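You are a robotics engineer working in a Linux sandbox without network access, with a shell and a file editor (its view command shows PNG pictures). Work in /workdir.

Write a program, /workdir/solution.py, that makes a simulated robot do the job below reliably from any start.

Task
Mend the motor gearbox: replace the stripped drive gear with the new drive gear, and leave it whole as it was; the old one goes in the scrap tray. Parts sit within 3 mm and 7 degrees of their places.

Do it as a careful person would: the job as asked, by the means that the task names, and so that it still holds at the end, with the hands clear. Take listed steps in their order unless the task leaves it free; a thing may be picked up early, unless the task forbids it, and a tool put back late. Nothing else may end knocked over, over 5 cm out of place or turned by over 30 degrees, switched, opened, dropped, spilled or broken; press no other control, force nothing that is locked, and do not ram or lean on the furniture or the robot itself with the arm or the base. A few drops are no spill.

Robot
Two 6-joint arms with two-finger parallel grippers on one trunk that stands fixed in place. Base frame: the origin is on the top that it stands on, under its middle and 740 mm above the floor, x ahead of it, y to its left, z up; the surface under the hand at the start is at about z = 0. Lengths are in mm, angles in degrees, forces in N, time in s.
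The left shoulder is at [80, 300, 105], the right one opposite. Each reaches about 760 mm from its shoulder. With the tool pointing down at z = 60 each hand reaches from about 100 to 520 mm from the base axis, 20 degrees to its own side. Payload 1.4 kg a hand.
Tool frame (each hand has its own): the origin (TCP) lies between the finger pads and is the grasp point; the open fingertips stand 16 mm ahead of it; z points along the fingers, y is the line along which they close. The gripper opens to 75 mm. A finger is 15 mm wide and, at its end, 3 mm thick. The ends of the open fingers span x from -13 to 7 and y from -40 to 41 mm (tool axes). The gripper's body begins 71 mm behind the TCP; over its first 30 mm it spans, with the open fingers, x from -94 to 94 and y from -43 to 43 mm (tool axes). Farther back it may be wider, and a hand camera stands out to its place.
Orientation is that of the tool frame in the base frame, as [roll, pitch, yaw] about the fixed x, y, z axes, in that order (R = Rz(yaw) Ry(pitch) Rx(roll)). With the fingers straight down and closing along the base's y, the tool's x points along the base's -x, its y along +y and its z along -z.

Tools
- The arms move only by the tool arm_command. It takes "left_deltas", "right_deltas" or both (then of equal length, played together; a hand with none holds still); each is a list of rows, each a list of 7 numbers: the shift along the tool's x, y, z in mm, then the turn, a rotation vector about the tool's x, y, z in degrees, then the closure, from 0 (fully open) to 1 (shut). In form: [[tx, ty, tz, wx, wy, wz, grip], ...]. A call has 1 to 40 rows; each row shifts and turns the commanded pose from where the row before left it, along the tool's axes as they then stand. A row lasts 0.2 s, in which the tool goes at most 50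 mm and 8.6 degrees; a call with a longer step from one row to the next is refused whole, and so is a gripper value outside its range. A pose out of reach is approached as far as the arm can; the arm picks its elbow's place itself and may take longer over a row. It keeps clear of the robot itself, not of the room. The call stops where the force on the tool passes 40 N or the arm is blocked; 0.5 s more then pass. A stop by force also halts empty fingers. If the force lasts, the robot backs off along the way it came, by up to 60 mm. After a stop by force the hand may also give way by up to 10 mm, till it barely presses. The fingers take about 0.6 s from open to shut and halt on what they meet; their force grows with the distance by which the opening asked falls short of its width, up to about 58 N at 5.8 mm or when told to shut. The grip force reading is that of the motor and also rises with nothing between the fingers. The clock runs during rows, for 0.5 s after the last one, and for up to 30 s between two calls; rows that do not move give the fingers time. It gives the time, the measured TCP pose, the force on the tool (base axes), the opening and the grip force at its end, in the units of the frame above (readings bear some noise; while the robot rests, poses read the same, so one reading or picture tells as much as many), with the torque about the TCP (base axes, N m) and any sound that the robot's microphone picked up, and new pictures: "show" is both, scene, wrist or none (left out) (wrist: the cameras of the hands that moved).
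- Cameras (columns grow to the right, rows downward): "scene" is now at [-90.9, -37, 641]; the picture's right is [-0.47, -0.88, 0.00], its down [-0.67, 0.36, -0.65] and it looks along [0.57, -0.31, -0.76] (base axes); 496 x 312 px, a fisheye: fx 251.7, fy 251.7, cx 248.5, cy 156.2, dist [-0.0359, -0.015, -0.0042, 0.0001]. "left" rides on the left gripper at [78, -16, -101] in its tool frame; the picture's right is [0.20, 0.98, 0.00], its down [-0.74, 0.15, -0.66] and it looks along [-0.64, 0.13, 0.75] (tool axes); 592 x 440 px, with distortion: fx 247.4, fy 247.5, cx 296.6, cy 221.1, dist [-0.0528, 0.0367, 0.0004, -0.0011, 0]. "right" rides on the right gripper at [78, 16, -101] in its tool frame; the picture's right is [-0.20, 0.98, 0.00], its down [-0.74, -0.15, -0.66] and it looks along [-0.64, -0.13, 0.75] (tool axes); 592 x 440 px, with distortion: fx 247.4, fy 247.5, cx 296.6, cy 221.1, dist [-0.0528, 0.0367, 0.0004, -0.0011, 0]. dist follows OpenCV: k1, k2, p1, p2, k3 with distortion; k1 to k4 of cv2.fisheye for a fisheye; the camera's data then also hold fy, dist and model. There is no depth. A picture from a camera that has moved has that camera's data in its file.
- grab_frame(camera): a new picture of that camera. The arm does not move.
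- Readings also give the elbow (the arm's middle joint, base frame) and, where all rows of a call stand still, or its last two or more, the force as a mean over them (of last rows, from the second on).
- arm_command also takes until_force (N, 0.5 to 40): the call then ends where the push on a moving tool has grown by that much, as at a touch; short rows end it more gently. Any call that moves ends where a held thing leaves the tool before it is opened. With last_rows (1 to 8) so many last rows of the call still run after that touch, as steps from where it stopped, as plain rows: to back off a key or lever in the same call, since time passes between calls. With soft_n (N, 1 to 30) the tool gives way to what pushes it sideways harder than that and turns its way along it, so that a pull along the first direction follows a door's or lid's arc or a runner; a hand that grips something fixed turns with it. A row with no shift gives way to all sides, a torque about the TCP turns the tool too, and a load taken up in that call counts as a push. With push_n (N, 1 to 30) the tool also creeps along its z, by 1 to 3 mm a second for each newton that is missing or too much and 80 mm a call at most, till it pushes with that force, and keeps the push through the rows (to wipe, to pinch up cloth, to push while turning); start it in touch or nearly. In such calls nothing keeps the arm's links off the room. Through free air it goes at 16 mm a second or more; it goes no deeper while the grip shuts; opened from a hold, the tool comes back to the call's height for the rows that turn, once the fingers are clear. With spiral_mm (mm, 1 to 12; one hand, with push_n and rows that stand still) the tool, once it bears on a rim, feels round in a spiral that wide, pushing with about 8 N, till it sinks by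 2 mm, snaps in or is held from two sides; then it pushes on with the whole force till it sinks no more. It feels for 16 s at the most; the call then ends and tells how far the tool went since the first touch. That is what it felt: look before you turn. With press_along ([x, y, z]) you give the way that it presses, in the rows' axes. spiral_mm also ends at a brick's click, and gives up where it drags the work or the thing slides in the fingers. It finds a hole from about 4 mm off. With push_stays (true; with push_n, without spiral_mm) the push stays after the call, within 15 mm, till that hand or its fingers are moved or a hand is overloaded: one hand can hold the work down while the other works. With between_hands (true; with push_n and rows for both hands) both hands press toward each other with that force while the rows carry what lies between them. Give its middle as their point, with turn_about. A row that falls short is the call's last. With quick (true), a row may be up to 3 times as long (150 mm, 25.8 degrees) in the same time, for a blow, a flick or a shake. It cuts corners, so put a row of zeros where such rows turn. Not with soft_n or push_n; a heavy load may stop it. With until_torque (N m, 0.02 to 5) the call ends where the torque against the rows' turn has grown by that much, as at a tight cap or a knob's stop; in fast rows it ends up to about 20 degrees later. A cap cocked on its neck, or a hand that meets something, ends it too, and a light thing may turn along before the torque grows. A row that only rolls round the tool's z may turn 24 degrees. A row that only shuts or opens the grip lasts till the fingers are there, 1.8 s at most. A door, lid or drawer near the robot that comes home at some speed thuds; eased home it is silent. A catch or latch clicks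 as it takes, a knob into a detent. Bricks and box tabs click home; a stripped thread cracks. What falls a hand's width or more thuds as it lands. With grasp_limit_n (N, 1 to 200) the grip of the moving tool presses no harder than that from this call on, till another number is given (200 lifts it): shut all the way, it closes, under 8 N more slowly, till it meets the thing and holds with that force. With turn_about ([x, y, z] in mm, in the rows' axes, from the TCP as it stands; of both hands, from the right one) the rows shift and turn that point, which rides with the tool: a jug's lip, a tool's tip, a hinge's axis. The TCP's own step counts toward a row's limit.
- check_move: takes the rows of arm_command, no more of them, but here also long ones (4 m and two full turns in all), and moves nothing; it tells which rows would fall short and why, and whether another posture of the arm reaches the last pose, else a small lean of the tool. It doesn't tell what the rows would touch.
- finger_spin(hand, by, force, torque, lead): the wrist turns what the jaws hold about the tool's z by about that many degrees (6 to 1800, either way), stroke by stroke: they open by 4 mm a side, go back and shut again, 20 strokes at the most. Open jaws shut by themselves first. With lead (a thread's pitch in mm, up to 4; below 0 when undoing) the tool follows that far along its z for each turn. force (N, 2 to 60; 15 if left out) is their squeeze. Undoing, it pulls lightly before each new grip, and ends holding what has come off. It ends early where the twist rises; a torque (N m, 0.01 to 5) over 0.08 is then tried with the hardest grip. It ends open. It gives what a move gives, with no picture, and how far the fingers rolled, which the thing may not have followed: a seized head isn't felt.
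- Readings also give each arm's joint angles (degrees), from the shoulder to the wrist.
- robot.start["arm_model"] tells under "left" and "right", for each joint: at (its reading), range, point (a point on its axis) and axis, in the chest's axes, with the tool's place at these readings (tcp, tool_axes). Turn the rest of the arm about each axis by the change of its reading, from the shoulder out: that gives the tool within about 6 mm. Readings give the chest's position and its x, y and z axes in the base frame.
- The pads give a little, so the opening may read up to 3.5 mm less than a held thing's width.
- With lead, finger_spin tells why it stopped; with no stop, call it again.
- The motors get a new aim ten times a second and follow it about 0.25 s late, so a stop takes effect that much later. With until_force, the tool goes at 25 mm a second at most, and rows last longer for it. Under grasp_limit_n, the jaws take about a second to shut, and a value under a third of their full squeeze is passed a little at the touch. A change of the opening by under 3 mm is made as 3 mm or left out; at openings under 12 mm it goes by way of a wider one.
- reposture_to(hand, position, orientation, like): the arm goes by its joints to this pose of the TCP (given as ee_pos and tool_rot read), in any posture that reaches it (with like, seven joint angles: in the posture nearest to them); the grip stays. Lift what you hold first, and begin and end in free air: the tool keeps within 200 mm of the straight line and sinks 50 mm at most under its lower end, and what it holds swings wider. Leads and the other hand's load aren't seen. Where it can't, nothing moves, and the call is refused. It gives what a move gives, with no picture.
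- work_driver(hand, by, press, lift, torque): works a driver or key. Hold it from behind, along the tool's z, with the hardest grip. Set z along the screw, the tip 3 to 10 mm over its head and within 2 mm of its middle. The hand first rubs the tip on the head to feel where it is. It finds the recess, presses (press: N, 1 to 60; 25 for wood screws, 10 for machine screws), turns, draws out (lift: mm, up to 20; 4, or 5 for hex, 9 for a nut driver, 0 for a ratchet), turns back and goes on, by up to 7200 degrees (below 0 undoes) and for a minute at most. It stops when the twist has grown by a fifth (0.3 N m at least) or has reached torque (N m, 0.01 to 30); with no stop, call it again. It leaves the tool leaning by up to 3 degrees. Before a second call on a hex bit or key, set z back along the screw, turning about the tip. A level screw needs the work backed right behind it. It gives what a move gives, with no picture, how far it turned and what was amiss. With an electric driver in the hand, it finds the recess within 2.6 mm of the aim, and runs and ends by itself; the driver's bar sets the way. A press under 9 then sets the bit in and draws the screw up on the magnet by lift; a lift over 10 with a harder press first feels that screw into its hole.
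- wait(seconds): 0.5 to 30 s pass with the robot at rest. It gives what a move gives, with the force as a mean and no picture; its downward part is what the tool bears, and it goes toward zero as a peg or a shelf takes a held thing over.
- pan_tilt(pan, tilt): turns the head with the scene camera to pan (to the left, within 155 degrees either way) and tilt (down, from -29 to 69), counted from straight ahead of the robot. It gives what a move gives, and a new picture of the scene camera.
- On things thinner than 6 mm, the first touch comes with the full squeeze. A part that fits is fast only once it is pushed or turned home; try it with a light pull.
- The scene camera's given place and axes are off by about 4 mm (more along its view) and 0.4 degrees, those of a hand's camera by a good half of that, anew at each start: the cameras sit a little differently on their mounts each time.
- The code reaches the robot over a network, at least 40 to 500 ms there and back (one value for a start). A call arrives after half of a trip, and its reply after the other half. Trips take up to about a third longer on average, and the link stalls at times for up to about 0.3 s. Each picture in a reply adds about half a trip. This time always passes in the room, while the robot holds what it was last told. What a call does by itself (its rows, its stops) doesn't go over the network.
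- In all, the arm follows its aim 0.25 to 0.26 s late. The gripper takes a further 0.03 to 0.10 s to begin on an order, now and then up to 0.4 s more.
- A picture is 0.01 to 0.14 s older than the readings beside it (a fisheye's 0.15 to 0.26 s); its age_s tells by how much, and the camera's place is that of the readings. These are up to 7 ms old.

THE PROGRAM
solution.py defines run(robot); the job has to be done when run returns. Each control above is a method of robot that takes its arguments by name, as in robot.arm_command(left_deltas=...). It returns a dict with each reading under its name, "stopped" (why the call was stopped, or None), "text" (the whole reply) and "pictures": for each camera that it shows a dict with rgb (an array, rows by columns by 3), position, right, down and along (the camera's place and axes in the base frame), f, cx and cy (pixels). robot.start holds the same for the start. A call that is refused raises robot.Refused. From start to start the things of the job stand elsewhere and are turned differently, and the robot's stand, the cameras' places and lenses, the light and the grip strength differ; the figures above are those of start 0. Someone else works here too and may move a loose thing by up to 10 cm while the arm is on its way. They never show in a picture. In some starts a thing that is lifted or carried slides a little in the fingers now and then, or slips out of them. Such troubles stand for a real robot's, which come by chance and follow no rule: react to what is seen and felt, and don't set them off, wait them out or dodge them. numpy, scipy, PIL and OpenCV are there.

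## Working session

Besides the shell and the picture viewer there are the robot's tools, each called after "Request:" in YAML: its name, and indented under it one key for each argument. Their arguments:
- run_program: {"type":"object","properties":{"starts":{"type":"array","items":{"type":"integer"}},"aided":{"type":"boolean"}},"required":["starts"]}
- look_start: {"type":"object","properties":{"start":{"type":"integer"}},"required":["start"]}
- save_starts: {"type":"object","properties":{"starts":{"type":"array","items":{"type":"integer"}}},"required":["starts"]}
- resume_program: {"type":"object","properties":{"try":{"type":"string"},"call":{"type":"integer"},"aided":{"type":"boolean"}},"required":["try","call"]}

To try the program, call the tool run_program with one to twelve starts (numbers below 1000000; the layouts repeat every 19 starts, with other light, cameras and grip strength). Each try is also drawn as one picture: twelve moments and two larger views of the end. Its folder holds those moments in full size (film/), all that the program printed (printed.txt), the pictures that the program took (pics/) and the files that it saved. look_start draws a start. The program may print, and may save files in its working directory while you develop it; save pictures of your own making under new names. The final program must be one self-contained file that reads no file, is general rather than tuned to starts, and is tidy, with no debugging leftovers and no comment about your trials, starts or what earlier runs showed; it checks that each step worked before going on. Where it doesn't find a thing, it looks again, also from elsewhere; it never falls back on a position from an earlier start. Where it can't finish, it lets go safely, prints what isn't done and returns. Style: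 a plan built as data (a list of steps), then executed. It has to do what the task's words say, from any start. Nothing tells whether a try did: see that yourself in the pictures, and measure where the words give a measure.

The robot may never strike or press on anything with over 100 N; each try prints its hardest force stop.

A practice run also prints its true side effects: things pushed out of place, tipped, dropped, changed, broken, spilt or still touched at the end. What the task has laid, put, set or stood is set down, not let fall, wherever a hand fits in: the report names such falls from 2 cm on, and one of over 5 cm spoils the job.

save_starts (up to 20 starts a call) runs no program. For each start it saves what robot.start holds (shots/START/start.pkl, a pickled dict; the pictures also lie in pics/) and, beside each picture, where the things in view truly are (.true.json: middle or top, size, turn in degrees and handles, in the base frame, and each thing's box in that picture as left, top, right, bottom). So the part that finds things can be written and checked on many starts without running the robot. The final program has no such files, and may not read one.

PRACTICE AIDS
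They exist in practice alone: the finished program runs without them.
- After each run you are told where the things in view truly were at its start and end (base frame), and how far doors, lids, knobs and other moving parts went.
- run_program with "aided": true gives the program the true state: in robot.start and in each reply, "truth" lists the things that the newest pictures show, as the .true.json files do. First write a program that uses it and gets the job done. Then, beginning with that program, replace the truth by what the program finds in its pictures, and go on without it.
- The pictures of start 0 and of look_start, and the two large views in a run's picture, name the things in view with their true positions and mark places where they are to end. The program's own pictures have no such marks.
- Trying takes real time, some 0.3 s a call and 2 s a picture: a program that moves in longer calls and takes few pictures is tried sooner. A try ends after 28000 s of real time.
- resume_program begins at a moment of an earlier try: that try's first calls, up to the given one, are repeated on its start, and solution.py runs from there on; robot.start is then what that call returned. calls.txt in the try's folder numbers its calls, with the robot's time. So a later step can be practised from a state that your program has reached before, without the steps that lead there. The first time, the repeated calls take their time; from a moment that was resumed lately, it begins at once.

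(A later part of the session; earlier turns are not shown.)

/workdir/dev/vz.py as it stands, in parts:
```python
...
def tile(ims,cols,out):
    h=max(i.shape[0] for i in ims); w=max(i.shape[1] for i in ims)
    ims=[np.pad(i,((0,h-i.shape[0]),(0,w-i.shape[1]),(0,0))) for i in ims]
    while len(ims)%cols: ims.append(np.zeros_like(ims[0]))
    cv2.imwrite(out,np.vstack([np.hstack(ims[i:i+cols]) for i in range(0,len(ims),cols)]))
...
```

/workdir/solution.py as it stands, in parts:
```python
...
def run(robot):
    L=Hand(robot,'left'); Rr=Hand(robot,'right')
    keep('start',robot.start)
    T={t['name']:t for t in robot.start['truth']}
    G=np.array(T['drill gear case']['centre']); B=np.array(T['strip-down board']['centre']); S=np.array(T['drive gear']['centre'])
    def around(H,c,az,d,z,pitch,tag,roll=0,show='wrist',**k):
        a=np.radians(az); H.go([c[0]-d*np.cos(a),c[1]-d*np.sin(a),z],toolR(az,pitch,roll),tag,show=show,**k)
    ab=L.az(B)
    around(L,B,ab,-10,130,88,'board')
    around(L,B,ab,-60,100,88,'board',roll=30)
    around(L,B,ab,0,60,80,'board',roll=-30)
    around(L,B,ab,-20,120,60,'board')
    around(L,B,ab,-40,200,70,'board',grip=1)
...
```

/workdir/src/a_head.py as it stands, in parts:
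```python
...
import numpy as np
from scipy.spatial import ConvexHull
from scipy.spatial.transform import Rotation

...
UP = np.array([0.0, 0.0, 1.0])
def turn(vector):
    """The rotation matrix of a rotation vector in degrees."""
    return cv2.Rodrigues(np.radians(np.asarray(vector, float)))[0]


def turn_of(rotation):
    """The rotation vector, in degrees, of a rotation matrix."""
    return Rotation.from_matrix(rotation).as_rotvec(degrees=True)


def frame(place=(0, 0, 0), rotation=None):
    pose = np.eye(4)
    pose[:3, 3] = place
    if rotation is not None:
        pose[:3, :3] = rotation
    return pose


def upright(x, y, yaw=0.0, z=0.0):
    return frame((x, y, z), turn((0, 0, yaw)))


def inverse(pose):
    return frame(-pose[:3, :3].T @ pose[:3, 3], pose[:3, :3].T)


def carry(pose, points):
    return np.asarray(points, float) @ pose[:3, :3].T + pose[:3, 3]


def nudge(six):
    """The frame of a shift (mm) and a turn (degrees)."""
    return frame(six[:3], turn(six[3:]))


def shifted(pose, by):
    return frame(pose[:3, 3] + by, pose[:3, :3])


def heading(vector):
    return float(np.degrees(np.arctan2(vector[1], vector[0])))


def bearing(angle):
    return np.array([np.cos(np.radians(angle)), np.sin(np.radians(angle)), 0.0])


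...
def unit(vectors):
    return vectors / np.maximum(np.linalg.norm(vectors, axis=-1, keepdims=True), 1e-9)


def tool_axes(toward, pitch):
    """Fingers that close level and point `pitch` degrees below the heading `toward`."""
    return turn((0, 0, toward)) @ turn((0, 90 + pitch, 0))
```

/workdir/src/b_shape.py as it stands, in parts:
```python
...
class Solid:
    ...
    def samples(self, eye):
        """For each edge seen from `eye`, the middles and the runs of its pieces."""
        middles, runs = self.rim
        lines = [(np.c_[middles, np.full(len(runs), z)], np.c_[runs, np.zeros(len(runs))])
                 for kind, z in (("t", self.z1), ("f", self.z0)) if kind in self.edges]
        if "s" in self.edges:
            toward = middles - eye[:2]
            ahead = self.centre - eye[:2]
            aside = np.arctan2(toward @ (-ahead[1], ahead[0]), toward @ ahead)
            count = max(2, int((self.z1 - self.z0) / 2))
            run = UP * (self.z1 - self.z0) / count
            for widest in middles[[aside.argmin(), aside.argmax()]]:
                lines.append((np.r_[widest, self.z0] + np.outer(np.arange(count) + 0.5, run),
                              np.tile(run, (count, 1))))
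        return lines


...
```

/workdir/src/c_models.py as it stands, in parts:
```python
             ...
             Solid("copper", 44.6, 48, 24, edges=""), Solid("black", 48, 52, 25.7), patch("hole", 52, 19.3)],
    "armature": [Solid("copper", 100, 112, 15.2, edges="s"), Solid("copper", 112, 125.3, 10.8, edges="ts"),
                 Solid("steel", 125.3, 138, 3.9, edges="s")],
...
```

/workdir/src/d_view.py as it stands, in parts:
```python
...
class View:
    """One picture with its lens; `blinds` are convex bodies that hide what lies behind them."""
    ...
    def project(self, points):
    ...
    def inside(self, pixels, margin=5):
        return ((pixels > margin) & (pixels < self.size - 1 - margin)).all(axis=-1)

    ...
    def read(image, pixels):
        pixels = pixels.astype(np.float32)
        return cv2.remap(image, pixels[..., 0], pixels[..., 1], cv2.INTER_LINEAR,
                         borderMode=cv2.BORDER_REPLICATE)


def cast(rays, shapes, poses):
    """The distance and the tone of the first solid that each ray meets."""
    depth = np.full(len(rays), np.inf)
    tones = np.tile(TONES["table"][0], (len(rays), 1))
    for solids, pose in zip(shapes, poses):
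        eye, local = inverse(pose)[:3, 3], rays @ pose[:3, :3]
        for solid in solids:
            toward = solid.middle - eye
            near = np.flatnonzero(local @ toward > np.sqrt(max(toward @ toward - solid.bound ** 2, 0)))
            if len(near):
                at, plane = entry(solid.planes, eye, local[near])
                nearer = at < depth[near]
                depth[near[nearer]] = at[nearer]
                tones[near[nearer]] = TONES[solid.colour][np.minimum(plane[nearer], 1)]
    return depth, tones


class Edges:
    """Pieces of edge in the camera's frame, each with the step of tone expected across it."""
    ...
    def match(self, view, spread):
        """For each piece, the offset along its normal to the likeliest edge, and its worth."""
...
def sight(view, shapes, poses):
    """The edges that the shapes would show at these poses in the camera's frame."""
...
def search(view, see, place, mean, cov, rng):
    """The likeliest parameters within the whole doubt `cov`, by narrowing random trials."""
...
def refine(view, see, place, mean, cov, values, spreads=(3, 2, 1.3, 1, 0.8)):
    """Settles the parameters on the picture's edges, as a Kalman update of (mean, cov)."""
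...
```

View /tmp/a.png

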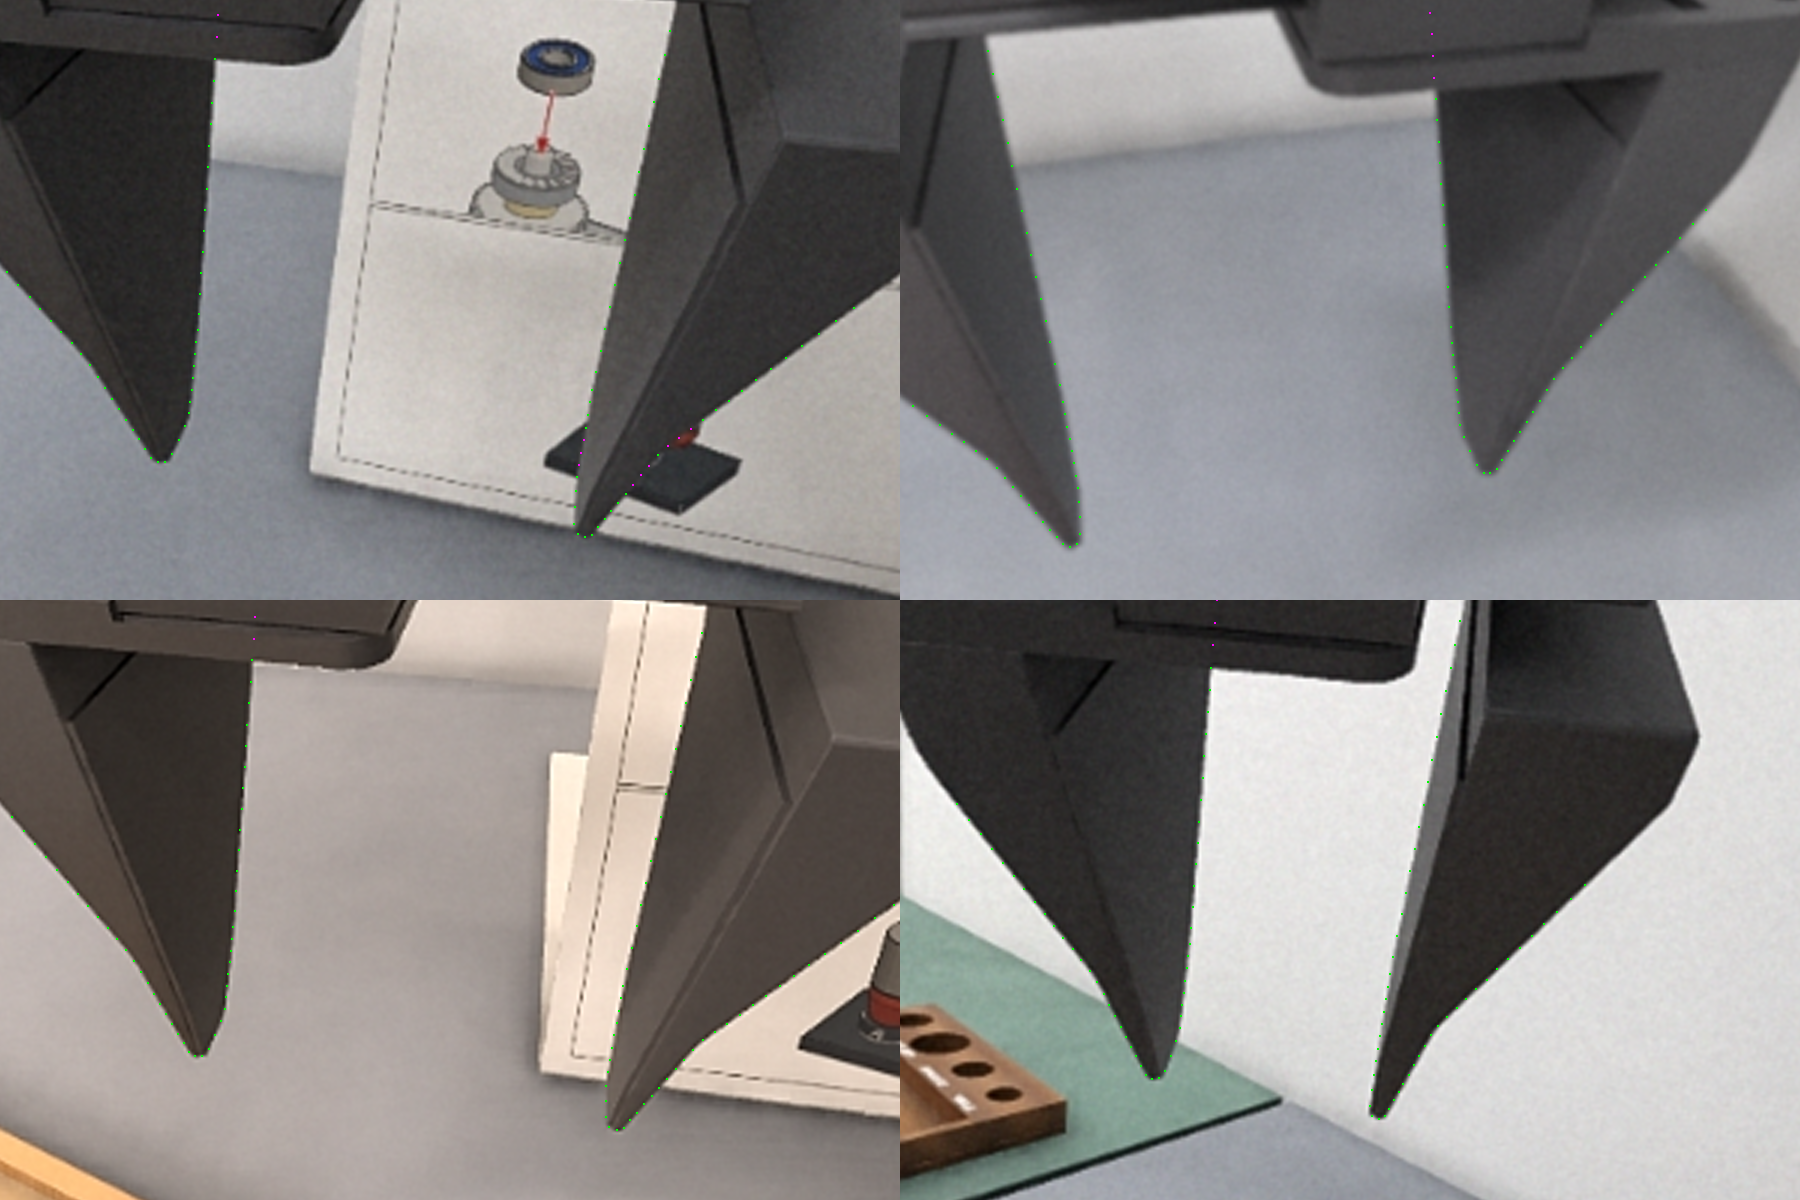

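```bash
cd /workdir; 
python - <<'E'
s=open('src/a_head.py').read()
s=s.replace("from scipy.spatial import ConvexHull\n","from scipy.linalg import block_diag\nfrom scipy.spatial import ConvexHull\n")
s=s.replace('''def heading(vector):''','''def gap_between(pose, other):
    """The shift (mm) and the turn (degrees), in base axes, that take `pose` to `other`."""
    return np.r_[other[:3, 3] - pose[:3, 3], turn_of(other[:3, :3] @ pose[:3, :3].T)]


def toward(pose, other, share):
    gap = share * gap_between(pose, other)
    return frame(pose[:3, 3] + gap[:3], turn(gap[3:]) @ pose[:3, :3])


def heading(vector):''')
s=s.replace('''def tool_axes(toward, pitch):
    """Fingers that close level and point `pitch` degrees below the heading `toward`."""
    return turn((0, 0, toward)) @''','''def tool_axes(course, pitch):
    """Fingers that close level and point `pitch` degrees below the heading `course`."""
    return turn((0, 0, course)) @''')
open('src/a_head.py','w').write(s)
s=open('src/b_shape.py').read()
s=s.replace("toward = middles - eye[:2]","rays = middles - eye[:2]").replace("np.arctan2(toward @ (-ahead[1], ahead[0]), toward @ ahead)","np.arctan2(rays @ (-ahead[1], ahead[0]), rays @ ahead)")
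open('src/b_shape.py','w').write(s)
s=open('src/d_view.py').read()
s=s.replace("toward = solid.middle - eye","ahead = solid.middle - eye").replace("local @ toward > np.sqrt(max(toward @ toward -","local @ ahead > np.sqrt(max(ahead @ ahead -")
open('src/d_view.py','w').write(s)
E
cat > src/e_belief.py <<'E'
# ----------------------------------------------------------------------------- belief

class Belief:
    """Blocks of corrections to the arms and to the things' places, with their joint covariance."""

    def __init__(self):
        self.mean, self.cov = np.zeros(0), np.zeros((0, 0))

    def add(self, doubt):
        self.mean = np.r_[self.mean, np.zeros(len(doubt))]
        self.cov = block_diag(self.cov, np.diag(np.square(doubt, dtype=float)))
        return np.arange(len(self.mean) - len(doubt), len(self.mean))

    def blur(self, block, doubt):
        self.cov[block, block] += np.square(doubt)

    def fade(self, block, keep, doubt):
        """Keeps the share `keep` of what was learnt about a block that strays by `doubt`."""
        keep = np.broadcast_to(keep, len(block))
        self.mean[block] *= keep
        self.cov[block] *= keep[:, None]
        self.cov[:, block] *= keep
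        self.blur(block, np.sqrt(1 - keep ** 2) * doubt)

    def part(self, chosen):
        return self.mean[chosen], self.cov[np.ix_(chosen, chosen)]

    def learn(self, chosen, mean, cov):
        """Takes in a better estimate of the chosen entries."""
        old_mean, old_cov = self.part(chosen)
        gain = np.linalg.solve(old_cov, self.cov[chosen]).T
        self.mean = self.mean + gain @ (mean - old_mean)
        self.cov = self.cov + gain @ (cov - old_cov) @ gain.T
        self.cov = (self.cov + self.cov.T) / 2


def flat(shift, yaw=0.0):
    """The doubt about a thing that stands on a level face."""
    return np.maximum((shift, shift, 0.05, 0.02, 0.02, yaw), 0.02)


class Thing:
    """A rigid thing at the place `seat` on its parent: another thing, a hand, or None for the bench."""

    def __init__(self, name, belief):
        self.name, self.shape, self.belief = name, SHAPES[name], belief
        self.block = belief.add(np.ones(6))
        self.parent, self.seat = None, None

    def put(self, parent, seat, doubt):
        self.parent, self.seat = parent, seat
        self.belief.fade(self.block, 0.0, np.asarray(doubt, float))

    def pose(self, state=None):
        state = self.belief.mean if state is None else state
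        local = self.seat @ nudge(state[self.block])
        return local if self.parent is None else self.parent.pose(state) @ local

    def blocks(self):
        """The entries of the belief that its pose depends on."""
        return self.block if self.parent is None else np.r_[self.block, self.parent.blocks()]


E
cat > src/f_arm.py <<'E'
# ----------------------------------------------------------------------------- arms

class Stuck(Exception):
    """A step that could not be done."""


FINGER = np.array([(-50.9, 2.2, -35), (-17.8, 0, 2.2), (-5.3, 0, 16), (5.1, 0, 16),  # its outline, y from the pad
                   (5.7, 2.6, 16.2), (5.9, 7.4, -11.4), (6.1, 20.5, -43)])
FINGER_HULLS = (np.array([(-17.8, 0, 2.2), (-5.3, 0, 16), (5.7, 0, 16), (5.7, 2.6, 16.2), (-5.3, 2.6, 16),
                          (5.9, 7.4, -11.4), (5.9, 0, -11.4), (-30, 0, -11.4), (-30, 3, -11.4)]),
                np.array([(5.9, 7.4, -11.4), (5.9, 0, -11.4), (-30, 0, -11.4), (-30, 3, -11.4),
                          (6.3, 26, -56), (6.3, 0, -56), (-66, 0, -56), (-66, 6, -56)]))
PALM = np.array([(x, y, z) for x in (-70, 14) for y in (-70, 70) for z in (-140, -50)], float)
FULL_WIDTH = 75.0
JOINTS = [0, 1, 3, 4, 5, 6]
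OFFSET_DOUBT = (0.6, 0.7, 0.7, 2.5, 2.2, 2.2)  # degrees between the motors' readings and the links
SLACK_DOUBT = np.array((0.2, 0.15, 0.2, 0.25, 0.25, 0.25))  # and the part of that which comes and goes
SLACK_TRAVEL = np.array((0.6, 15, 15, 15, 1, 1))  # degrees of a joint's motion in which its slack changes
FRICTION = np.array((0.25, 0.45, 0.55, 0.4, 0.3, 0.35))  # degrees by which a joint trails its command


class Arm:
    """One arm: where its tool truly is, and how to get it to a true pose in spite of its soft joints."""

    def __init__(self, robot, side, belief):
        self.robot, self.side, self.belief = robot, side, belief
        model, chest = robot.start["arm_model"][side], np.array(robot.start["chest position"])
        self.rest, self.limits = np.array(model["at"])[JOINTS], np.array(model["range"])[JOINTS]
        self.points, self.axes = np.array(model["point"])[JOINTS] + chest, unit(np.array(model["axis"])[JOINTS])
        self.tip = frame(model["tcp"] + chest, Rotation.from_matrix(np.array(model["tool_axes"]).T).as_matrix())
        sign = 1 if side == "left" else -1
        self.mount = frame((78, -16 * sign, -99.5), turn((0, 0, 90 - 11.72 * sign)) @ turn((-41.05, 0, 0)))
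        self.offsets, self.shift = belief.add(OFFSET_DOUBT), belief.add((3, 3, 3))
        self.slack = belief.add(SLACK_DOUBT)
        self.lag = np.array([-FRICTION, FRICTION])
        self.joints, self.closure, self.held = None, 0.0, None
        self.note(robot.start)
        self.aim = self.reading
        self.lever = self.chain(self.joints)[1][:3]

    def chain(self, joints):
        """The tool's pose at these joint angles, and its motion for a degree of each."""
        pose, points, axes = np.eye(4), np.empty((6, 3)), np.empty((6, 3))
        for i, (point, axis) in enumerate(zip(self.points, self.axes)):
            points[i], axes[i] = pose[:3, :3] @ point + pose[:3, 3], pose[:3, :3] @ axis
            rotation = turn(axis * (joints[i] - self.rest[i]))
            pose = pose @ frame(point - rotation @ point, rotation)
        pose = pose @ self.tip
        return pose, np.vstack([np.radians(np.cross(axes, pose[:3, 3] - points)).T, axes.T])

    def solve(self, pose, joints):
        """The joint angles of a pose, from near `joints`; None where there are none."""
        scale = np.array((1, 1, 1, 3, 3, 3))
        for _ in range(25):
            reached, motion = self.chain(joints)
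            miss, motion = scale * gap_between(reached, pose), scale[:, None] * motion
            if np.linalg.norm(miss) < 0.01:
                return joints
            step = np.linalg.solve(motion.T @ motion + 0.003 * np.eye(6), motion.T @ miss)
            joints = joints + step * min(1, 25 / np.abs(step).max())
        return None

    def errors(self, state):
        """The joint offsets and the shift that take the readings to the truth."""
        return state[self.offsets] + state[self.slack], state[self.shift] - self.lever @ state[self.offsets]

    def pose(self, state=None):
        offsets, shift = self.errors(self.belief.mean if state is None else state)
        return shifted(self.chain(self.joints + offsets)[0], shift)

    def blocks(self):
        return np.r_[self.offsets, self.shift, self.slack]

    def joints_for(self, pose, near, margin=1.0):
        """The readings at which the tool truly has this pose; None if it is out of reach."""
        offsets, shift = self.errors(self.belief.mean)
        joints = self.solve(shifted(pose, -shift), near + offsets)
        if joints is None or (np.abs(joints - offsets - self.limits.mean(axis=1))
                              > np.ptp(self.limits, axis=1) / 2 - margin).any():
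            return None
        return joints - offsets

    def polar(self, point):
        """A point's heading from the arm's foot, and its distance."""
        away = point[:2] - self.points[0, :2]
        return heading(away), float(np.linalg.norm(away))

    def note(self, reply):
        side, before = self.side, self.joints
        self.reading = frame(reply[f"{side}_ee_pos"],
                             Rotation.from_euler("xyz", reply[f"{side}_tool_rot"], degrees=True).as_matrix())
        rough = np.array(reply[f"{side}_joint angles"])[JOINTS]
        fine = self.solve(self.reading, rough)
        self.joints = rough if fine is None else fine
        self.width, self.force = reply[f"{side}_grip_width"], np.array(reply[f"{side}_contact_force"])
        self.picture = reply["pictures"].get(side)
        if before is not None:
            self.belief.fade(self.slack, 0.97 * np.exp(-np.abs(self.joints - before) / SLACK_TRAVEL), SLACK_DOUBT)

    def send(self, aims, look=False, **options):
        """Plays commanded poses, one to a row. Tells whether they all ran."""
        for first in range(0, len(aims), 40):
            rows = []
            for aim in aims[first:first + 40]:
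                step = inverse(self.aim) @ aim
                rows.append([*step[:3, 3].tolist(), *turn_of(step[:3, :3]).tolist(), self.closure])
                self.aim = aim
            show = "wrist" if look and first + 40 >= len(aims) else "none"
            reply = self.robot.arm_command(**{f"{self.side}_deltas": rows}, show=show, **options)
            self.note(reply)
            if reply["stopped"] or "out of reach" in reply["text"]:
                self.aim = self.reading
                return False
        return True

    def go(self, *goals, pace=35.0, free=True, **options):
        """Takes the tool through true poses, easing in and out, each joint's command led by its friction."""
        knots = [self.pose(), *goals]
        gaps = [gap_between(a, b) for a, b in zip(knots, knots[1:])]
        ends = np.cumsum([0, *(max(np.linalg.norm(g[:3]), 6 * np.linalg.norm(g[3:]), 1e-6) for g in gaps)])
        aims, joints, lean, done = [], self.joints, np.zeros(6), 0.0
        while done < ends[-1]:
            done = min(ends[-1], done + min(pace, 5 + 0.8 * done, 1.2 + 0.45 * (ends[-1] - done)))
            leg = np.searchsorted(ends, done) - 1
            pose = toward(knots[leg], knots[leg + 1], (done - ends[leg]) / (ends[leg + 1] - ends[leg]))
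            wanted = self.joints_for(pose, joints, margin=-2.0)
            if wanted is None:
                raise Stuck(f"the {self.side} hand cannot reach {pose[:3, 3].round()}")
            lean, joints = np.clip(lean + (wanted - joints) / 0.1, -1, 1), wanted
            aims.append(self.chain(joints + self.lag.mean(axis=0) + lean * (self.lag[1] - self.lag[0]) / 2)[0])
        arrived = self.send(aims, **options)
        if arrived and free:
            miss = np.clip(joints - self.joints, -0.4, 0.4)
            self.lag += 0.5 * miss * np.array([lean < -0.9, lean > 0.9])
        return arrived

    def grip(self, width, look=False, **options):
        self.closure = float(np.clip(1 - width / FULL_WIDTH, 0, 1))
        return self.send([self.aim] * 2, look, **options)

    def snap(self):
        """A picture from where the hand now rests."""
        if self.picture is None:
            self.picture = self.robot.grab_frame(camera=self.side)["pictures"][self.side]
        return self.picture

    def view(self):
        back = inverse(self.mount)
        hulls = [(hull + (0, self.width / 2, 0)) * (1, side, 1) for hull in FINGER_HULLS for side in (1, -1)]
        return View(self.snap(), [ConvexHull(carry(back, hull)).equations - (0, 0, 0, 1.2) for hull in [*hulls, PALM]])

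    def eye(self, state=None):
        return self.pose(state) @ self.mount

    def find_mount(self, rng):
        """Finds how the camera sits on the hand from the outline of the open fingers."""
        view, points, runs, lines = View(self.snap()), [], [], []
        for side in (1, -1):
            corners = (FINGER + (0, self.width / 2, 0)) * (1, side, 1)
            for start, end in zip(corners, corners[1:]):
                count = 2 + int(np.linalg.norm(end - start) / 3)
                points += [start + (end - start) * (i + 0.5) / count for i in range(count)]
                runs += [(start - end) * side / count] * count
                lines += [len(lines)] * count
        steps, lines = np.tile((0.5, 0, 0), (len(lines), 1)), np.array(lines)

        def see(poses):
            return Edges(view, carry(poses[0], points), runs @ poses[0][:3, :3].T, steps, 0 * lines, lines)

        def place(values):
            return [inverse(self.mount @ nudge(values))]

        mean, cov = np.zeros(6), np.diag((2.5, 2.5, 2.5, 0.25, 0.25, 0.25)) ** 2
        fit = max((refine(view, see, place, mean, cov, search(view, see, place, mean, cov, rng)) for _ in range(2)),
                  key=lambda fit: fit.found[0])
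        if fit.found[0] > 0.65:
            self.mount = self.mount @ nudge(fit.values)
        return fit.found[0] > 0.65


E
cat > dev/dbg.py <<'E'
# ---- development only
import pickle, time
np.set_printoptions(suppress=True, linewidth=200, precision=2)
LOGF = None
def say(*a):
    with open('notes.txt', 'a') as f: print(*a, file=f)
def keep(tag, item):
    with open('log.pkl', 'ab') as f: pickle.dump((tag, item), f)
class Spy:
    def __init__(s, robot): s._r = robot; s.start = robot.start; s.Refused = robot.Refused; s.n = 0; s.last = robot.start; s.truth = {}; s._t(robot.start)
    def _t(s, r):
        for t in r.get('truth', []): s.truth[t['name']] = t
    def __getattr__(s, k):
        f = getattr(s._r, k)
        def call(**kw):
            r = f(**kw); s.n += 1; s.last = r; s._t(r)
            rows = kw.get('left_deltas') or kw.get('right_deltas') or []
            side = 'right' if 'right_deltas' in kw else 'left'
            say(f'  #{s.n} {k} {len(rows)}', {a: b for a, b in kw.items() if 'deltas' not in a and b != 'none'}, 't', r.get('time_s'), side, r.get(side + '_ee_pos'), 'F', r.get(side + '_contact_force'), 'w', r.get(side + '_grip_width'), r.get(side + '_grasp_force'), r.get('stopped') or '',
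                [l for l in r['text'].split('\n') if not re.match(r'(left|right)_|time_s|chest|head pan', l)][:6] if r.get('stopped') or 'reach' in r['text'] or 'sound' in r['text'] or 'spiral_mm' in kw else '')
            return r
        return call
def overlay(pic, edges, sc=2, flip=True):
    im = cv2.resize(np.ascontiguousarray(pic['rgb'][:, :, ::-1]), None, fx=sc, fy=sc, interpolation=cv2.INTER_CUBIC)
    miss = getattr(edges, 'miss', np.zeros(len(edges.pixels))); worth = getattr(edges, 'worth', np.ones(len(edges.pixels)))
    for p, m, w in zip(edges.pixels, miss, worth):
        c = (0, 255, 0) if abs(m) < 1 and w > 0.25 else (255, 0, 255)
        q = np.round((p + 0.5) * sc - 0.5).astype(int); k = 2 if sc >= 2 else 1
        if 0 <= q[0] < im.shape[1] and 0 <= q[1] < im.shape[0]: im[q[1]:q[1] + k, q[0]:q[0] + k] = c
    return np.ascontiguousarray(im[::-1, ::-1]) if flip and pic['model'] != 'fisheye' else im
E
cat > dev/e4.py <<'E'
class Bench:
    def __init__(s, robot):
        s.robot = robot; s.belief = Belief(); s.rng = np.random.default_rng(0)
        s.left, s.right = Arm(robot, 'left', s.belief), Arm(robot, 'right', s.belief)
        s.things = {n: Thing(n, s.belief) for n in SHAPES}
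    def look(s, arm, tag=''):
        t0 = time.process_time()
        view = arm.view(); back = inverse(arm.eye())
        things = [t for t in s.things.values() if t.seat is not None and view.inside(view.project(carry(back @ t.pose(), [so.middle for so in t.shape])), -150).any() and (back @ t.pose())[2, 3] > 0]
        if arm.held: s.belief.blur(arm.held.block, (.3, .1, .3, .3, .3, .1))
        chosen = np.unique(np.concatenate([arm.blocks()] + [t.blocks() for t in things])); shapes = [t.shape for t in things]
        def place(values):
            x = s.belief.mean.copy(); x[chosen] = values; back = inverse(arm.eye(x))
            return [back @ t.pose(x) for t in things]
        see = lambda poses: sight(view, shapes, poses)
        mean, cov = s.belief.part(chosen); before = arm.pose()
        fit = refine(view, see, place, mean, cov, search(view, see, place, mean, cov, s.rng))
        q = fit.found @ fit.shown / max(fit.shown.sum(), 1)
        if q > 0.4: s.belief.learn(chosen, fit.values, fit.cov)
        say('LOOK', s.robot.n, tag, 'q %.2f' % q, ' '.join('%s %d %.2f' % (t.name, a, b) for t, a, b in zip(things, fit.shown, fit.found)), 'moved', gap_between(before, arm.pose()), 'off', s.belief.mean[arm.offsets], 'cpu %.1f' % (time.process_time() - t0))
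        cv2.imwrite('v%03d.jpg' % s.robot.n, overlay(arm.picture, fit.edges))
        keep('look', dict(n=s.robot.n, tag=tag, side=arm.side, pic=arm.picture, mount=arm.mount, width=arm.width, eye=arm.eye(), joints=arm.joints, truth=dict(s.robot.truth),
                          things={t.name: (t.pose(), getattr(t.parent, 'name', getattr(t.parent, 'side', None))) for t in s.things.values() if t.seat is not None}))
        return fit
def above(p, h): return shifted(p, UP * h)
def run(robot):
    robot = Spy(robot); B = Bench(robot); L = B.left; T = B.things; tr = robot.truth
    say('mount', L.find_mount(B.rng), B.right.find_mount(B.rng))
    up = lambda n: upright(*tr[n]['centre'][:2], tr[n]['yaw'])
    T['case'].put(None, up('drill gear case'), flat(1, 1)); T['board'].put(None, up('strip-down board'), flat(1, 1))
    T['rest'].put(T['board'], frame((7.8, 62, 0)), flat(2, 0.3))
    T['cover'].put(T['case'], frame((0, 0, 62)), flat(.4, .5)); T['armature'].put(T['case'], frame((MOTOR, 0, 56)), (.3, .3, .1, .4, .4, .02)); T['coil'].put(T['case'], frame((MOTOR, 0, 110)), flat(1))
    def at(p, pitch, back=0, course=None):
        c = L.polar(p)[0] if course is None else course
        return frame(p - back * bearing(c), tool_axes(c, pitch))
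    def goto(*g, tag='', **k):
        ok = L.go(*g, look=True, **k); B.look(L, tag); say('   err', gap_between(g[-1], L.pose()), 'lag', L.lag.ravel()); return ok
    def settle(g, tol=0.8, n=3):
        for i in range(n):
            e = gap_between(g(), L.pose())
            if np.linalg.norm(e[:3]) < tol: break
            goto(g(), tag='settle')
    def pick(name, grasp, width, lift, rise):
        t = T[name]; g = lambda: t.pose() @ grasp
        L.closure = max(0, 1 - width / 75)
        goto(above(g(), rise), tag='over ' + name); goto(g(), tag='at ' + name); settle(g, 1.2)
        before = t.pose(); L.grip(0); say('grip', L.width)
        t.put(L, inverse(L.pose()) @ before, (1, 1, .5, 1, 1, 1)); L.held = t; B.look(L, 'held')
        p = L.pose(); goto(above(p, lift), pace=8, tag='lifted')
    def place(name, parent, seat, width, hover, rise, press=1.5):
        t = T[name]; g = lambda h=0: above(T[parent].pose() @ seat, h) @ inverse(t.pose()) @ L.pose()
        goto(g(hover), tag='hover'); settle(lambda: g(hover))
        goto(g(-press), pace=5, free=False, tag='down'); say('seat err', gap_between(T[parent].pose() @ seat, t.pose()))
        w = inverse(T[parent].pose()) @ t.pose(); L.grip(width); L.held = None
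        t.put(T[parent], upright(*w[:2, 3], heading(w[:3, 0]), seat[2, 3]), flat(1, 2 if name == 'cover' else 0)); B.look(L, 'released')
        goto(above(L.pose(), rise), pace=15, tag='left')
    G = T['case'].pose()[:3, 3]; Bd = T['board'].pose()[:3, 3]
    goto(at(Bd + UP * 140, 75, -40), tag='board')
    goto(at(Bd + UP * 200, 65, -40), at(G + UP * 215, 60, 80), tag='gb'); goto(at(G + UP * 170, 60, 90), tag='gb')
    def grasp_of(name, z, pitch, course=None, back=-2):
        t = T[name].pose(); return inverse(t) @ at(carry(t, (0, 0, z)), pitch, -back, course)
    def spot(name, parent, x, y, z):
        w = carry(T[parent].pose(), (x, y, z)); turnby = L.polar(w)[0] - L.polar(L.pose()[:3, 3])[0]
        return inverse(T[parent].pose()) @ upright(*w[:2], heading(T[name].pose()[:3, 0]) + turnby, z)
    L.go(at(G + UP * 225, 58, 70))
    pick('coil', grasp_of('coil', 32, 56), 75, 95, 85)
    seat = spot('coil', 'board', -90, 50, 8.7); L.go(above(T['board'].pose() @ seat, 180) @ inverse(T['coil'].pose()) @ L.pose())
    place('coil', 'board', seat, 75, 10, 100)
    L.go(above(L.pose(), 80), at(G + UP * 230, 60, 80))
    for c, d, z, p in ((0, 80, 200, 60), (20, 80, 150, 60), (-20, 80, 150, 65), (0, 70, 225, 60)): goto(at(G + UP * z, p, d, L.polar(G)[0] + c), tag='arm')
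    pick('armature', grasp_of('armature', 104, 60), 60, 65, 65)
    goto(above(L.pose(), 15), tag='high')
    seat = spot('armature', 'rest', 0, 0, 30); L.go(above(T['rest'].pose() @ seat, 100) @ inverse(T['armature'].pose()) @ L.pose(), look=True); B.look(L, 'over rest')
    goto(above(L.pose(), -40), tag='nearer')
    print(open('notes.txt').read()[-3000:])
E
cat > dev/mk.sh <<'E'
#!/bin/bash
cd /workdir; cat src/[a-f]_*.py dev/dbg.py dev/$1.py > solution.py; python -m py_compile solution.py
E
chmod +x dev/mk.sh; dev/mk.sh e4
```

```text
(no output)
```

Request:
run_program:
  starts: [5]
  aided: true

```text
start 5: the program ran to its end; ended at 100 s after 34 calls; force stops 0; side effects: none; picture: runs/005_start5/film.png
truly, at the start (base frame, mm): drill gear case middle [340.0, 111.0, 51.0], turned -107.0 degrees; drive gear middle [331.0, -65.0, 22.0], turned -93.0 degrees; armature middle [336.0, 99.0, 125.0], turned -107.0 degrees; field coil middle [336.0, 99.0, 136.0], turned -107.0 degrees; gear cover middle [340.0, 111.0, 86.0], turned -107.0 degrees; scrap top [318.0, -229.0, 4.0], turned -80.0 degrees; scrap tray middle [318.0, -229.0, 14.0], turned -80.0 degrees; strip-down board middle [280.0, 402.0, 33.0], turned -105.0 degrees; spares board middle [336.0, -65.0, 13.0], turned -93.0 degrees; gearbox leaflet middle [561.0, 51.0, 133.0], turned -90.0 degrees
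truly, at the end (base frame, mm): drill gear case middle [340.0, 111.0, 51.0], turned -107.0 degrees; drive gear middle [331.0, -65.0, 22.0], turned -93.0 degrees; hammer ratchet middle [344.0, 124.0, 90.0], turned -107.0 degrees; ball bearing middle [344.0, 124.0, 99.0], turned -107.0 degrees; armature middle [203.0, 212.0, 24.0], turned -25.0 degrees; field coil middle [351.0, 473.0, 35.0], turned -46.0 degrees; gear cover middle [168.0, 184.0, 30.0], turned -35.0 degrees; stripped drive gear middle [344.0, 124.0, 73.0], turned -107.0 degrees; scrap top [318.0, -229.0, 4.0], turned -80.0 degrees; scrap tray middle [318.0, -229.0, 14.0], turned -80.0 degrees; strip-down board middle [280.0, 402.0, 33.0], turned -105.0 degrees; spares board middle [336.0, -65.0, 13.0], turned -93.0 degrees; gearbox leaflet middle [561.0, 51.0, 133.0], turned -90.0 degrees
]
  #27 arm_command 1 {'show': 'wrist'} t 81.8 left [334.5, 96.7, 163.8] F [-0.7, 1.5, -0.6] w 60.1 0.1  
LOOK 27 settle q 0.14 case 139 0.34 cover 176 0.04 armature 115 0.07 moved [0. 0. 0. 0. 0. 0.] off [ 0.28 -0.18  0.36  1.3   0.96 -1.77] cpu 0.4
   err [ 0.43  0.36  1.39 -0.15 -0.04  0.11] lag [-0.49 -0.41 -0.29 -0.82 -0.51 -0.39 -0.12  0.33  0.31  0.28 -0.05 -0.06]
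  #28 arm_command 1 {'show': 'wrist'} t 83.5 left [334.6, 96.4, 163.9] F [0.4, 0.6, -0.2] w 60.1 0.1  
LOOK 28 settle q 0.30 case 135 0.83 cover 177 0.06 armature 115 0.06 moved [0. 0. 0. 0. 0. 0.] off [ 0.28 -0.18  0.36  1.3   0.96 -1.77] cpu 0.4
   err [ 0.52  0.04  1.48 -0.22 -0.12  0.01] lag [-0.49 -0.41 -0.29 -0.84 -0.51 -0.39 -0.06  0.33  0.4   0.28  0.02 -0.06]
  #29 arm_command 2 {} t 85.7 left [334.9, 96.3, 164.0] F [0.5, -0.3, 1.0] w 0.0 41.1  
grip 0.0
  #30 grab_frame 0 {'camera': 'left'} t None left None F None w None None  
LOOK 30 held q 0.47 case 130 0.91 cover 179 0.15 armature 0 0.00 moved [ 0.68  0.37  0.77 -0.05 -0.15  0.12] off [ 0.26 -0.2   0.34  1.31  0.96 -1.77] cpu 0.5
  #31 arm_command 10 {'show': 'wrist'} t 89.7 left [333.8, 97.0, 228.1] F [-1.0, 0.5, -1.3] w 0.0 41.1  
LOOK 31 lifted q 0.20 case 56 0.69 cover 173 0.04 armature 0 0.00 moved [0. 0. 0. 0. 0. 0.] off [ 0.26 -0.2   0.34  1.31  0.96 -1.77] cpu 0.4
   err [-1.33  0.72 -1.24  0.02  0.22 -0.07] lag [-0.49 -0.41 -0.49 -0.84 -0.51 -0.39 -0.06  0.46  0.4   0.31  0.02 -0.06]
  #32 arm_command 4 {'show': 'wrist'} t 92.0 left [334.5, 97.3, 242.8] F [-0.4, 0.2, -1.3] w 0.0 41.1  
LOOK 32 high q 0.23 case 35 1.00 cover 120 0.00 armature 0 0.00 moved [0. 0. 0. 0. 0. 0.] off [ 0.26 -0.2   0.34  1.31  0.96 -1.77] cpu 0.6
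   err [ 0.63  0.21 -0.33  0.    0.01  0.08] lag [-0.49 -0.41 -0.49 -0.84 -0.51 -0.39 -0.06  0.43  0.4   0.35  0.02 -0.06]
  #33 arm_command 15 {'show': 'wrist'} t 96.7 left [340.7, 378.3, 237.8] F [-0.6, -0.6, -0.1] w 0.0 40.9  
LOOK 33 over rest q 0.76 coil 569 0.58 armature 0 0.00 board 467 0.99 rest 65 0.64 moved [ 0.49 -1.21  0.14 -0.23 -0.11 -0.08] off [ 0.27 -0.23  0.36  1.32  0.94 -1.76] cpu 0.6
  #34 arm_command 6 {'show': 'wrist'} t 99.6 left [341.5, 378.5, 198.7] F [0.4, 0.3, 1.3] w 0.0 41.4  
LOOK 34 nearer q 0.82 coil 661 0.62 armature 0 0.00 board 638 1.00 rest 249 0.88 moved [-0.43 -0.05  0.25 -0.01  0.06  0.12] off [ 0.26 -0.2   0.32  1.35  0.94 -1.75] cpu 0.3
   err [ 0.22  0.24  0.95 -0.02 -0.13 -0.03] lag [-0.41 -0.43 -0.69 -0.6  -0.41 -0.27 -0.06  0.57  0.47  0.35  0.02 -0.06]
```

```bash
cd /workdir/runs/005_start5; ls; cut -c1-260 notes.txt | head -70
```

```text
calls.txt
film
film.png
log.pkl
notes.txt
pics
printed.txt
solution.py
v001.jpg
v002.jpg
v003.jpg
v005.jpg
v006.jpg
v008.jpg
v009.jpg
v011.jpg
v012.jpg
v013.jpg
v014.jpg
v015.jpg
v017.jpg
v018.jpg
v020.jpg
v021.jpg
v022.jpg
v023.jpg
v024.jpg
v025.jpg
v026.jpg
v027.jpg
v028.jpg
v030.jpg
v031.jpg
v032.jpg
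v033.jpg
v034.jpg
mount True True
  #1 arm_command 11 {'show': 'wrist'} t 4.3 left [316.4, 419.2, 139.3] F [1.3, 0.7, -0.6] w 75.0 0.0  
LOOK 1 board q 0.92 board 1222 0.98 rest 312 0.71 moved [-2.4  -1.95 -1.32  0.17  1.61 -1.31] off [-0.    0.13  0.08  1.08  0.47 -1.47] cpu 0.5
   err [-2.28 -1.6  -2.02  0.22  1.74 -1.49] lag [-0.25 -0.52 -0.55 -0.37 -0.32 -0.25  0.25  0.45  0.54  0.4   0.3   0.35]
  #2 arm_command 18 {'show': 'wrist'} t 9.6 left [273.4, 152.8, 217.0] F [-0.8, -0.6, -1.4] w 75.0 0.1  
LOOK 2 gb q 0.81 case 344 0.65 cover 74 0.93 coil 465 0.72 armature 67 0.86 board 507 0.96 moved [ 0.67  2.3   0.37  0.43 -0.33 -0.43] off [ 0.05 -0.1  -0.05  1.52  0.55 -2.07] cpu 0.6
   err [ 1.43  1.84 -0.34  0.56 -0.25 -0.4 ] lag [-0.25 -0.52 -0.53 -0.34 -0.32 -0.25  0.23  0.32  0.54  0.4   0.25  0.35]
  #3 arm_command 7 {'show': 'wrist'} t 12.7 left [260.5, 156.2, 171.7] F [-0.6, -0.3, -0.2] w 75.0 0.0  
LOOK 3 gb q 0.91 case 333 0.83 cover 72 0.82 coil 497 0.91 armature 59 0.83 board 565 0.98 moved [-0.54 -0.13  0.42  0.17 -0.11  0.02] off [ 0.2   0.02 -0.14  1.47  0.76 -1.91] cpu 0.6
   err [-3.7  -1.07 -0.42 -0.08  0.26 -0.27] lag [-0.25 -0.34 -0.53 -0.43 -0.18 -0.25  0.1   0.32  0.38  0.4   0.25  0.26]
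  #4 arm_command 8 {} t 16.0 left [280.8, 146.1, 227.6] F [-0.5, 0.0, -0.9] w 75.0 0.0  
  #5 arm_command 8 {'show': 'wrist'} t 18.4 left [333.4, 96.9, 229.4] F [-0.9, 0.1, -0.3] w 75.0 0.1  
LOOK 5 over coil q 0.71 case 25 0.63 cover 67 0.80 coil 727 0.66 armature 108 0.98 moved [ 0.43  0.8   0.18  0.2  -0.15  0.02] off [ 0.18 -0.   -0.18  1.53  0.82 -1.97] cpu 0.5
   err [ 0.02  0.97 -0.18  0.28 -0.08  0.44] lag [-0.24 -0.34 -0.58 -0.48 -0.18 -0.2   0.04  0.39  0.38  0.43  0.25  0.26]
  #6 arm_command 9 {'show': 'wrist'} t 21.8 left [334.1, 96.2, 144.6] F [0.7, -0.7, 0.3] w 75.0 0.1  
LOOK 6 at coil q 0.73 case 166 0.49 cover 133 0.89 coil 710 0.76 armature 9 1.00 moved [-1.08  0.05 -0.32  0.14  0.15 -0.06] off [ 0.25  0.03 -0.07  1.46  0.89 -1.9 ] cpu 0.5
   err [-0.19 -0.19 -0.33  0.1   0.15  0.19] lag [-0.21 -0.42 -0.58 -0.47 -0.26 -0.28  0.04  0.39  0.45  0.43  0.25  0.26]
  #7 arm_command 2 {} t 24.0 left [333.9, 96.2, 144.1] F [1.6, -0.5, 0.6] w 54.3 57.7  
grip 54.3
  #8 grab_frame 0 {'camera': 'left'} t None left None F None w None None  
LOOK 8 held q 0.71 case 164 0.45 cover 133 0.90 coil 707 0.73 armature 9 1.00 moved [ 0.1   0.22  0.05  0.01 -0.03  0.04] off [ 0.25  0.02 -0.03  1.43  0.9  -1.89] cpu 0.5
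  #9 arm_command 14 {'show': 'wrist'} t 28.9 left [327.7, 100.8, 225.5] F [-1.0, 0.6, -5.8] w 54.3 58.6  
LOOK 9 lifted q 0.75 case 71 0.80 cover 160 0.71 coil 827 0.75 armature 0 0.00 moved [-0.51  0.54 -0.53  0.17  0.11  0.04] off [ 0.28  0.02 -0.06  1.51  0.95 -1.86] cpu 0.5
   err [ -6.55   4.94 -13.65   2.14   3.    -0.1 ] lag [-0.21 -0.42 -0.78 -0.47 -0.26 -0.28  0.04  0.19  0.45  0.23  0.25  0.26]
  #10 arm_command 18 {} t 34.1 left [346.5, 474.0, 212.2] F [-0.7, 0.1, -4.2] w 53.8 58.3  
  #11 arm_command 11 {'show': 'wrist'} t 37.2 left [343.9, 471.9, 46.0] F [-0.6, -0.6, 0.0] w 53.6 57.7  
LOOK 11 hover q 0.65 coil 822 0.31 board 545 1.00 rest 518 0.82 moved [-1.02 -1.98 -1.09 -0.61 -0.04  0.22] off [ 0.26 -0.05  0.22  1.35  0.85 -1.76] cpu 0.7
   err [-9.91 -6.49 -7.45 -1.95  2.11  0.03] lag [-0.22 -0.42 -0.98 -0.87 -0.18 -0.12  0.04 -0.12  0.26  0.23  0.05  0.25]
  #12 arm_command 4 {'show': 'wrist'} t 39.8 left [346.5, 473.4, 47.2] F [-1.1, -0.6, -4.3] w 53.6 57.5  
LOOK 12 settle q 0.66 coil 823 0.34 board 576 1.00 rest 344 0.85 moved [-0.54  0.16 -0.3  -0.15 -0.01  0.21] off [ 0.26 -0.04  0.24  1.32  0.86 -1.71] cpu 0.6
   err [-8.   -4.74 -6.72 -1.37  2.    0.23] lag [-0.22 -0.42 -1.16 -1.07 -0.18 -0.16  0.02 -0.12  0.26  0.23  0.07  0.25]
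  #13 arm_command 4 {'show': 'wrist'} t 42.4 left [348.5, 475.2, 49.9] F [-1.2, 0.1, -5.0] w 53.6 57.7  
LOOK 13 settle q 0.69 coil 827 0.37 board 614 1.00 rest 316 0.92 moved [ 0.05 -0.77 -0.29 -0.08  0.04  0.04] off [ 0.3  -0.07  0.29  1.32  0.91 -1.65] cpu 0.7
   err [-5.88 -3.77 -4.39 -1.03  1.48 -0.07] lag [-0.22 -0.5  -1.25 -1.27 -0.18 -0.11  0.02 -0.12  0.26  0.23  0.07  0.25]
  #14 arm_command 3 {'show': 'wrist'} t 44.9 left [350.9, 477.2, 51.4] F [-2.0, -1.5, -4.9] w 53.6 57.6  
LOOK 14 settle q 0.69 coil 829 0.38 board 622 1.00 rest 271 0.89 moved [ 0.45 -0.31  0.21  0.02 -0.06 -0.01] off [ 0.32 -0.09  0.32  1.3   0.93 -1.62] cpu 0.4
   err [-3.01 -2.17 -2.92 -0.69  0.91  0.02] lag [-0.22 -0.5  -1.27 -1.47 -0.18 -0.11  0.02 -0.12  0.26  0.23  0.07  0.25]
  #15 arm_command 3 {'show': 'wrist'} t 47.0 left [350.3, 476.9, 44.6] F [-1.3, -2.0, 5.2] w 53.6 57.3  
LOOK 15 down q 0.72 coil 828 0.48 board 612 1.00 rest 253 0.84 moved [ 0.29 -0.33  0.39 -0.04 -0.07 -0.02] off [ 0.34 -0.11  0.39  1.25  0.94 -1.59] cpu 0.5
   err [-3.33 -2.81  2.19 -0.6   0.74 -0.01] lag [-0.22 -0.5  -1.27 -1.47 -0.18 -0.11  0.02 -0.12  0.26  0.23  0.07  0.25]
seat err [-3.55 -3.18  0.87 -0.66  0.87  0.01]
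  #16 arm_command 2 {} t 49.2 left [357.6, 481.2, 47.1] F [-0.3, -0.3, 0.8] w 75.0 0.0  
  #17 grab_frame 0 {'camera': 'left'} t None left None F None w None None  
LOOK 17 released q 0.90 coil 889 0.81 board 693 1.00 rest 187 0.92 moved [-0.29 -0.24  0.01 -0.03  0.06  0.03] off [ 0.34 -0.12  0.42  1.23  0.95 -1.58] cpu 0.4
  #18 arm_command 10 {'show': 'wrist'} t 53.0 left [359.2, 481.6, 152.4] F [-0.3, 0.4, -0.8] w 75.0 0.1  
LOOK 18 left q 0.68 coil 636 0.45 board 450 1.00 moved [-0.45  0.04 -0.42  0.05  0.12 -0.13] off [ 0.3  -0.11  0.35  1.31  0.91 -1.65] cpu 0.4
   err [ 2.32  1.35  5.15  0.62 -0.81 -0.04] lag [-0.22 -0.36 -1.07 -1.47 -0.18 -0.11  0.02 -0.12  0.26  0.28  0.07  0.25]
  #19 arm_command 20 {} t 58.6 left [275.5, 149.6, 239.4] F [0.1, -0.1, -0.1] w 75.0 0.0  
  #20 arm_command 6 {'show': 'wrist'} t 60.8 left [276.1, 149.3, 205.9] F [0.5, -0.8, 0.5] w 75.0 0.1  
LOOK 20 arm q 0.73 case 329 0.72 cover 111 0.14 armature 71 0.02 board 489 0.98 moved [ 0.4   0.16  0.72  0.12 -0.24 -0.19] off [ 0.32 -0.12  0.34  1.3   0.94 -1.7 ] cpu 0.5
   err [ 3.38 -2.77  3.51 -0.44 -1.3  -0.05] lag [-0.39 -0.33 -0.87 -1.27 -0.36 -0.29 -0.18  0.08  0.36  0.28 -0.13  0.05]
  #21 arm_command 10 {'show': 'wrist'} t 64.4 left [262.7, 122.7, 154.1] F [0.1, 0.2, 0.2] w 75.0 0.0  
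LOOK 21 arm q 0.82 case 372 0.80 cover 107 0.15 armature 34 0.00 board 599 0.98 rest 89 0.94 moved [ 0.32  0.08  0.36 -0.03 -0.09 -0.09] off [ 0.27 -0.14  0.34  1.31  0.89 -1.77] cpu 0.6
   err [ 1.77 -2.89  2.41 -1.01 -0.78  0.09] lag [-0.39 -0.33 -0.87 -1.07 -0.36 -0.29 -0.28  0.23  0.35  0.28 -0.16 -0.07]
  #22 arm_command 13 {'show': 'wrist'} t 68.7 left [294.0, 172.1, 154.4] F [-1.2, -0.3, -0.6] w 75.0 0.0  
LOOK 22 arm q 0.59 case 322 0.76 cover 104 0.17 armature 14 0.00 moved [ 0.6   0.62  0.15  0.12 -0.16  0.06] off [ 0.27 -0.15  0.35  1.3   0.92 -1.77] cpu 0.3
   err [ 1.89 -0.34  2.74  0.06 -0.58  0.3 ] lag [-0.49 -0.33 -0.67 -1.07 -0.51 -0.43 -0.28  0.24  0.35  0.27 -0.16 -0.07]
  #23 arm_command 10 {'show': 'wrist'} t 72.1 left [280.8, 145.1, 228.4] F [0.1, 1.0, -1.7] w 75.0 0.1  
LOOK 23 arm q 0.61 case 202 0.60 cover 109 0.12 armature 63 0.07 board 275 0.93 moved [ 0.7   0.81  0.4   0.11 -0.21  0.15] off [ 0.28 -0.18  0.36  1.3   0.96 -1.77] cpu 0.5
   err [ 0.47 -0.52  1.44 -0.19 -0.21 -0.03] lag [-0.49 -0.33 -0.54 -1.07 -0.51 -0.43 -0.3   0.22  0.35  0.28 -0.1  -0.06]
  #24 arm_command 8 {'show': 'wrist'} t 75.3 left [336.1, 96.3, 229.8] F [-0.5, -0.1, -0.5] w 60.1 0.0  
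LOOK 24 over armature q 0.22 case 41 1.00 cover 128 0.14 armature 105 0.02 moved [0. 0. 0. 0. 0. 0.] off [ 0.28 -0.18  0.36  1.3   0.96 -1.77] cpu 0.4
   err [ 2.39 -0.14  2.62 -0.49 -0.62  0.32] lag [-0.49 -0.33 -0.4  -0.87 -0.51 -0.43 -0.15  0.31  0.35  0.28 -0.1  -0.06]
  #25 arm_command 8 {'show': 'wrist'} t 78.4 left [335.7, 95.8, 162.3] F [0.6, 0.2, 0.3] w 60.1 0.1  
LOOK 25 at armature q 0.33 case 133 0.93 cover 180 0.07 armature 116 0.05 moved [0. 0. 0. 0. 0. 0.] off [ 0.28 -0.18  0.36  1.3   0.96 -1.77] cpu 0.4
   err [ 1.69 -0.46 -0.06  0.06 -0.07  0.02] lag [-0.49 -0.5  -0.4  -0.82 -0.51 -0.39 -0.12  0.31  0.5   0.28 -0.1  -0.06]
  #26 arm_command 1 {'show': 'wrist'} t 80.1 left [332.9, 97.1, 161.1] F [0.1, 0.4, -0.1] w 60.1 0.0  
LOOK 26 settle q 0.28 case 158 0.62 cover 174 0.08 armature 110 0.11 moved [0. 0. 0. 0. 0. 0.] off [ 0.28 -0.18  0.36  1.3   0.96 -1.77] cpu 0.4
   err [-1.15  0.8  -1.27  0.01  0.2   0.02] lag [-0.49 -0.41 -0.4  -0.82 -0.51 -0.39 -0.12  0.31  0.31  0.28 -0.1  -0.06]
  #27 arm_command 1 {'show': 'wrist'} t 81.8 left [334.5, 96.7, 163.8] F [-0.7, 1.5, -0.6] w 60.1 0.1  
```

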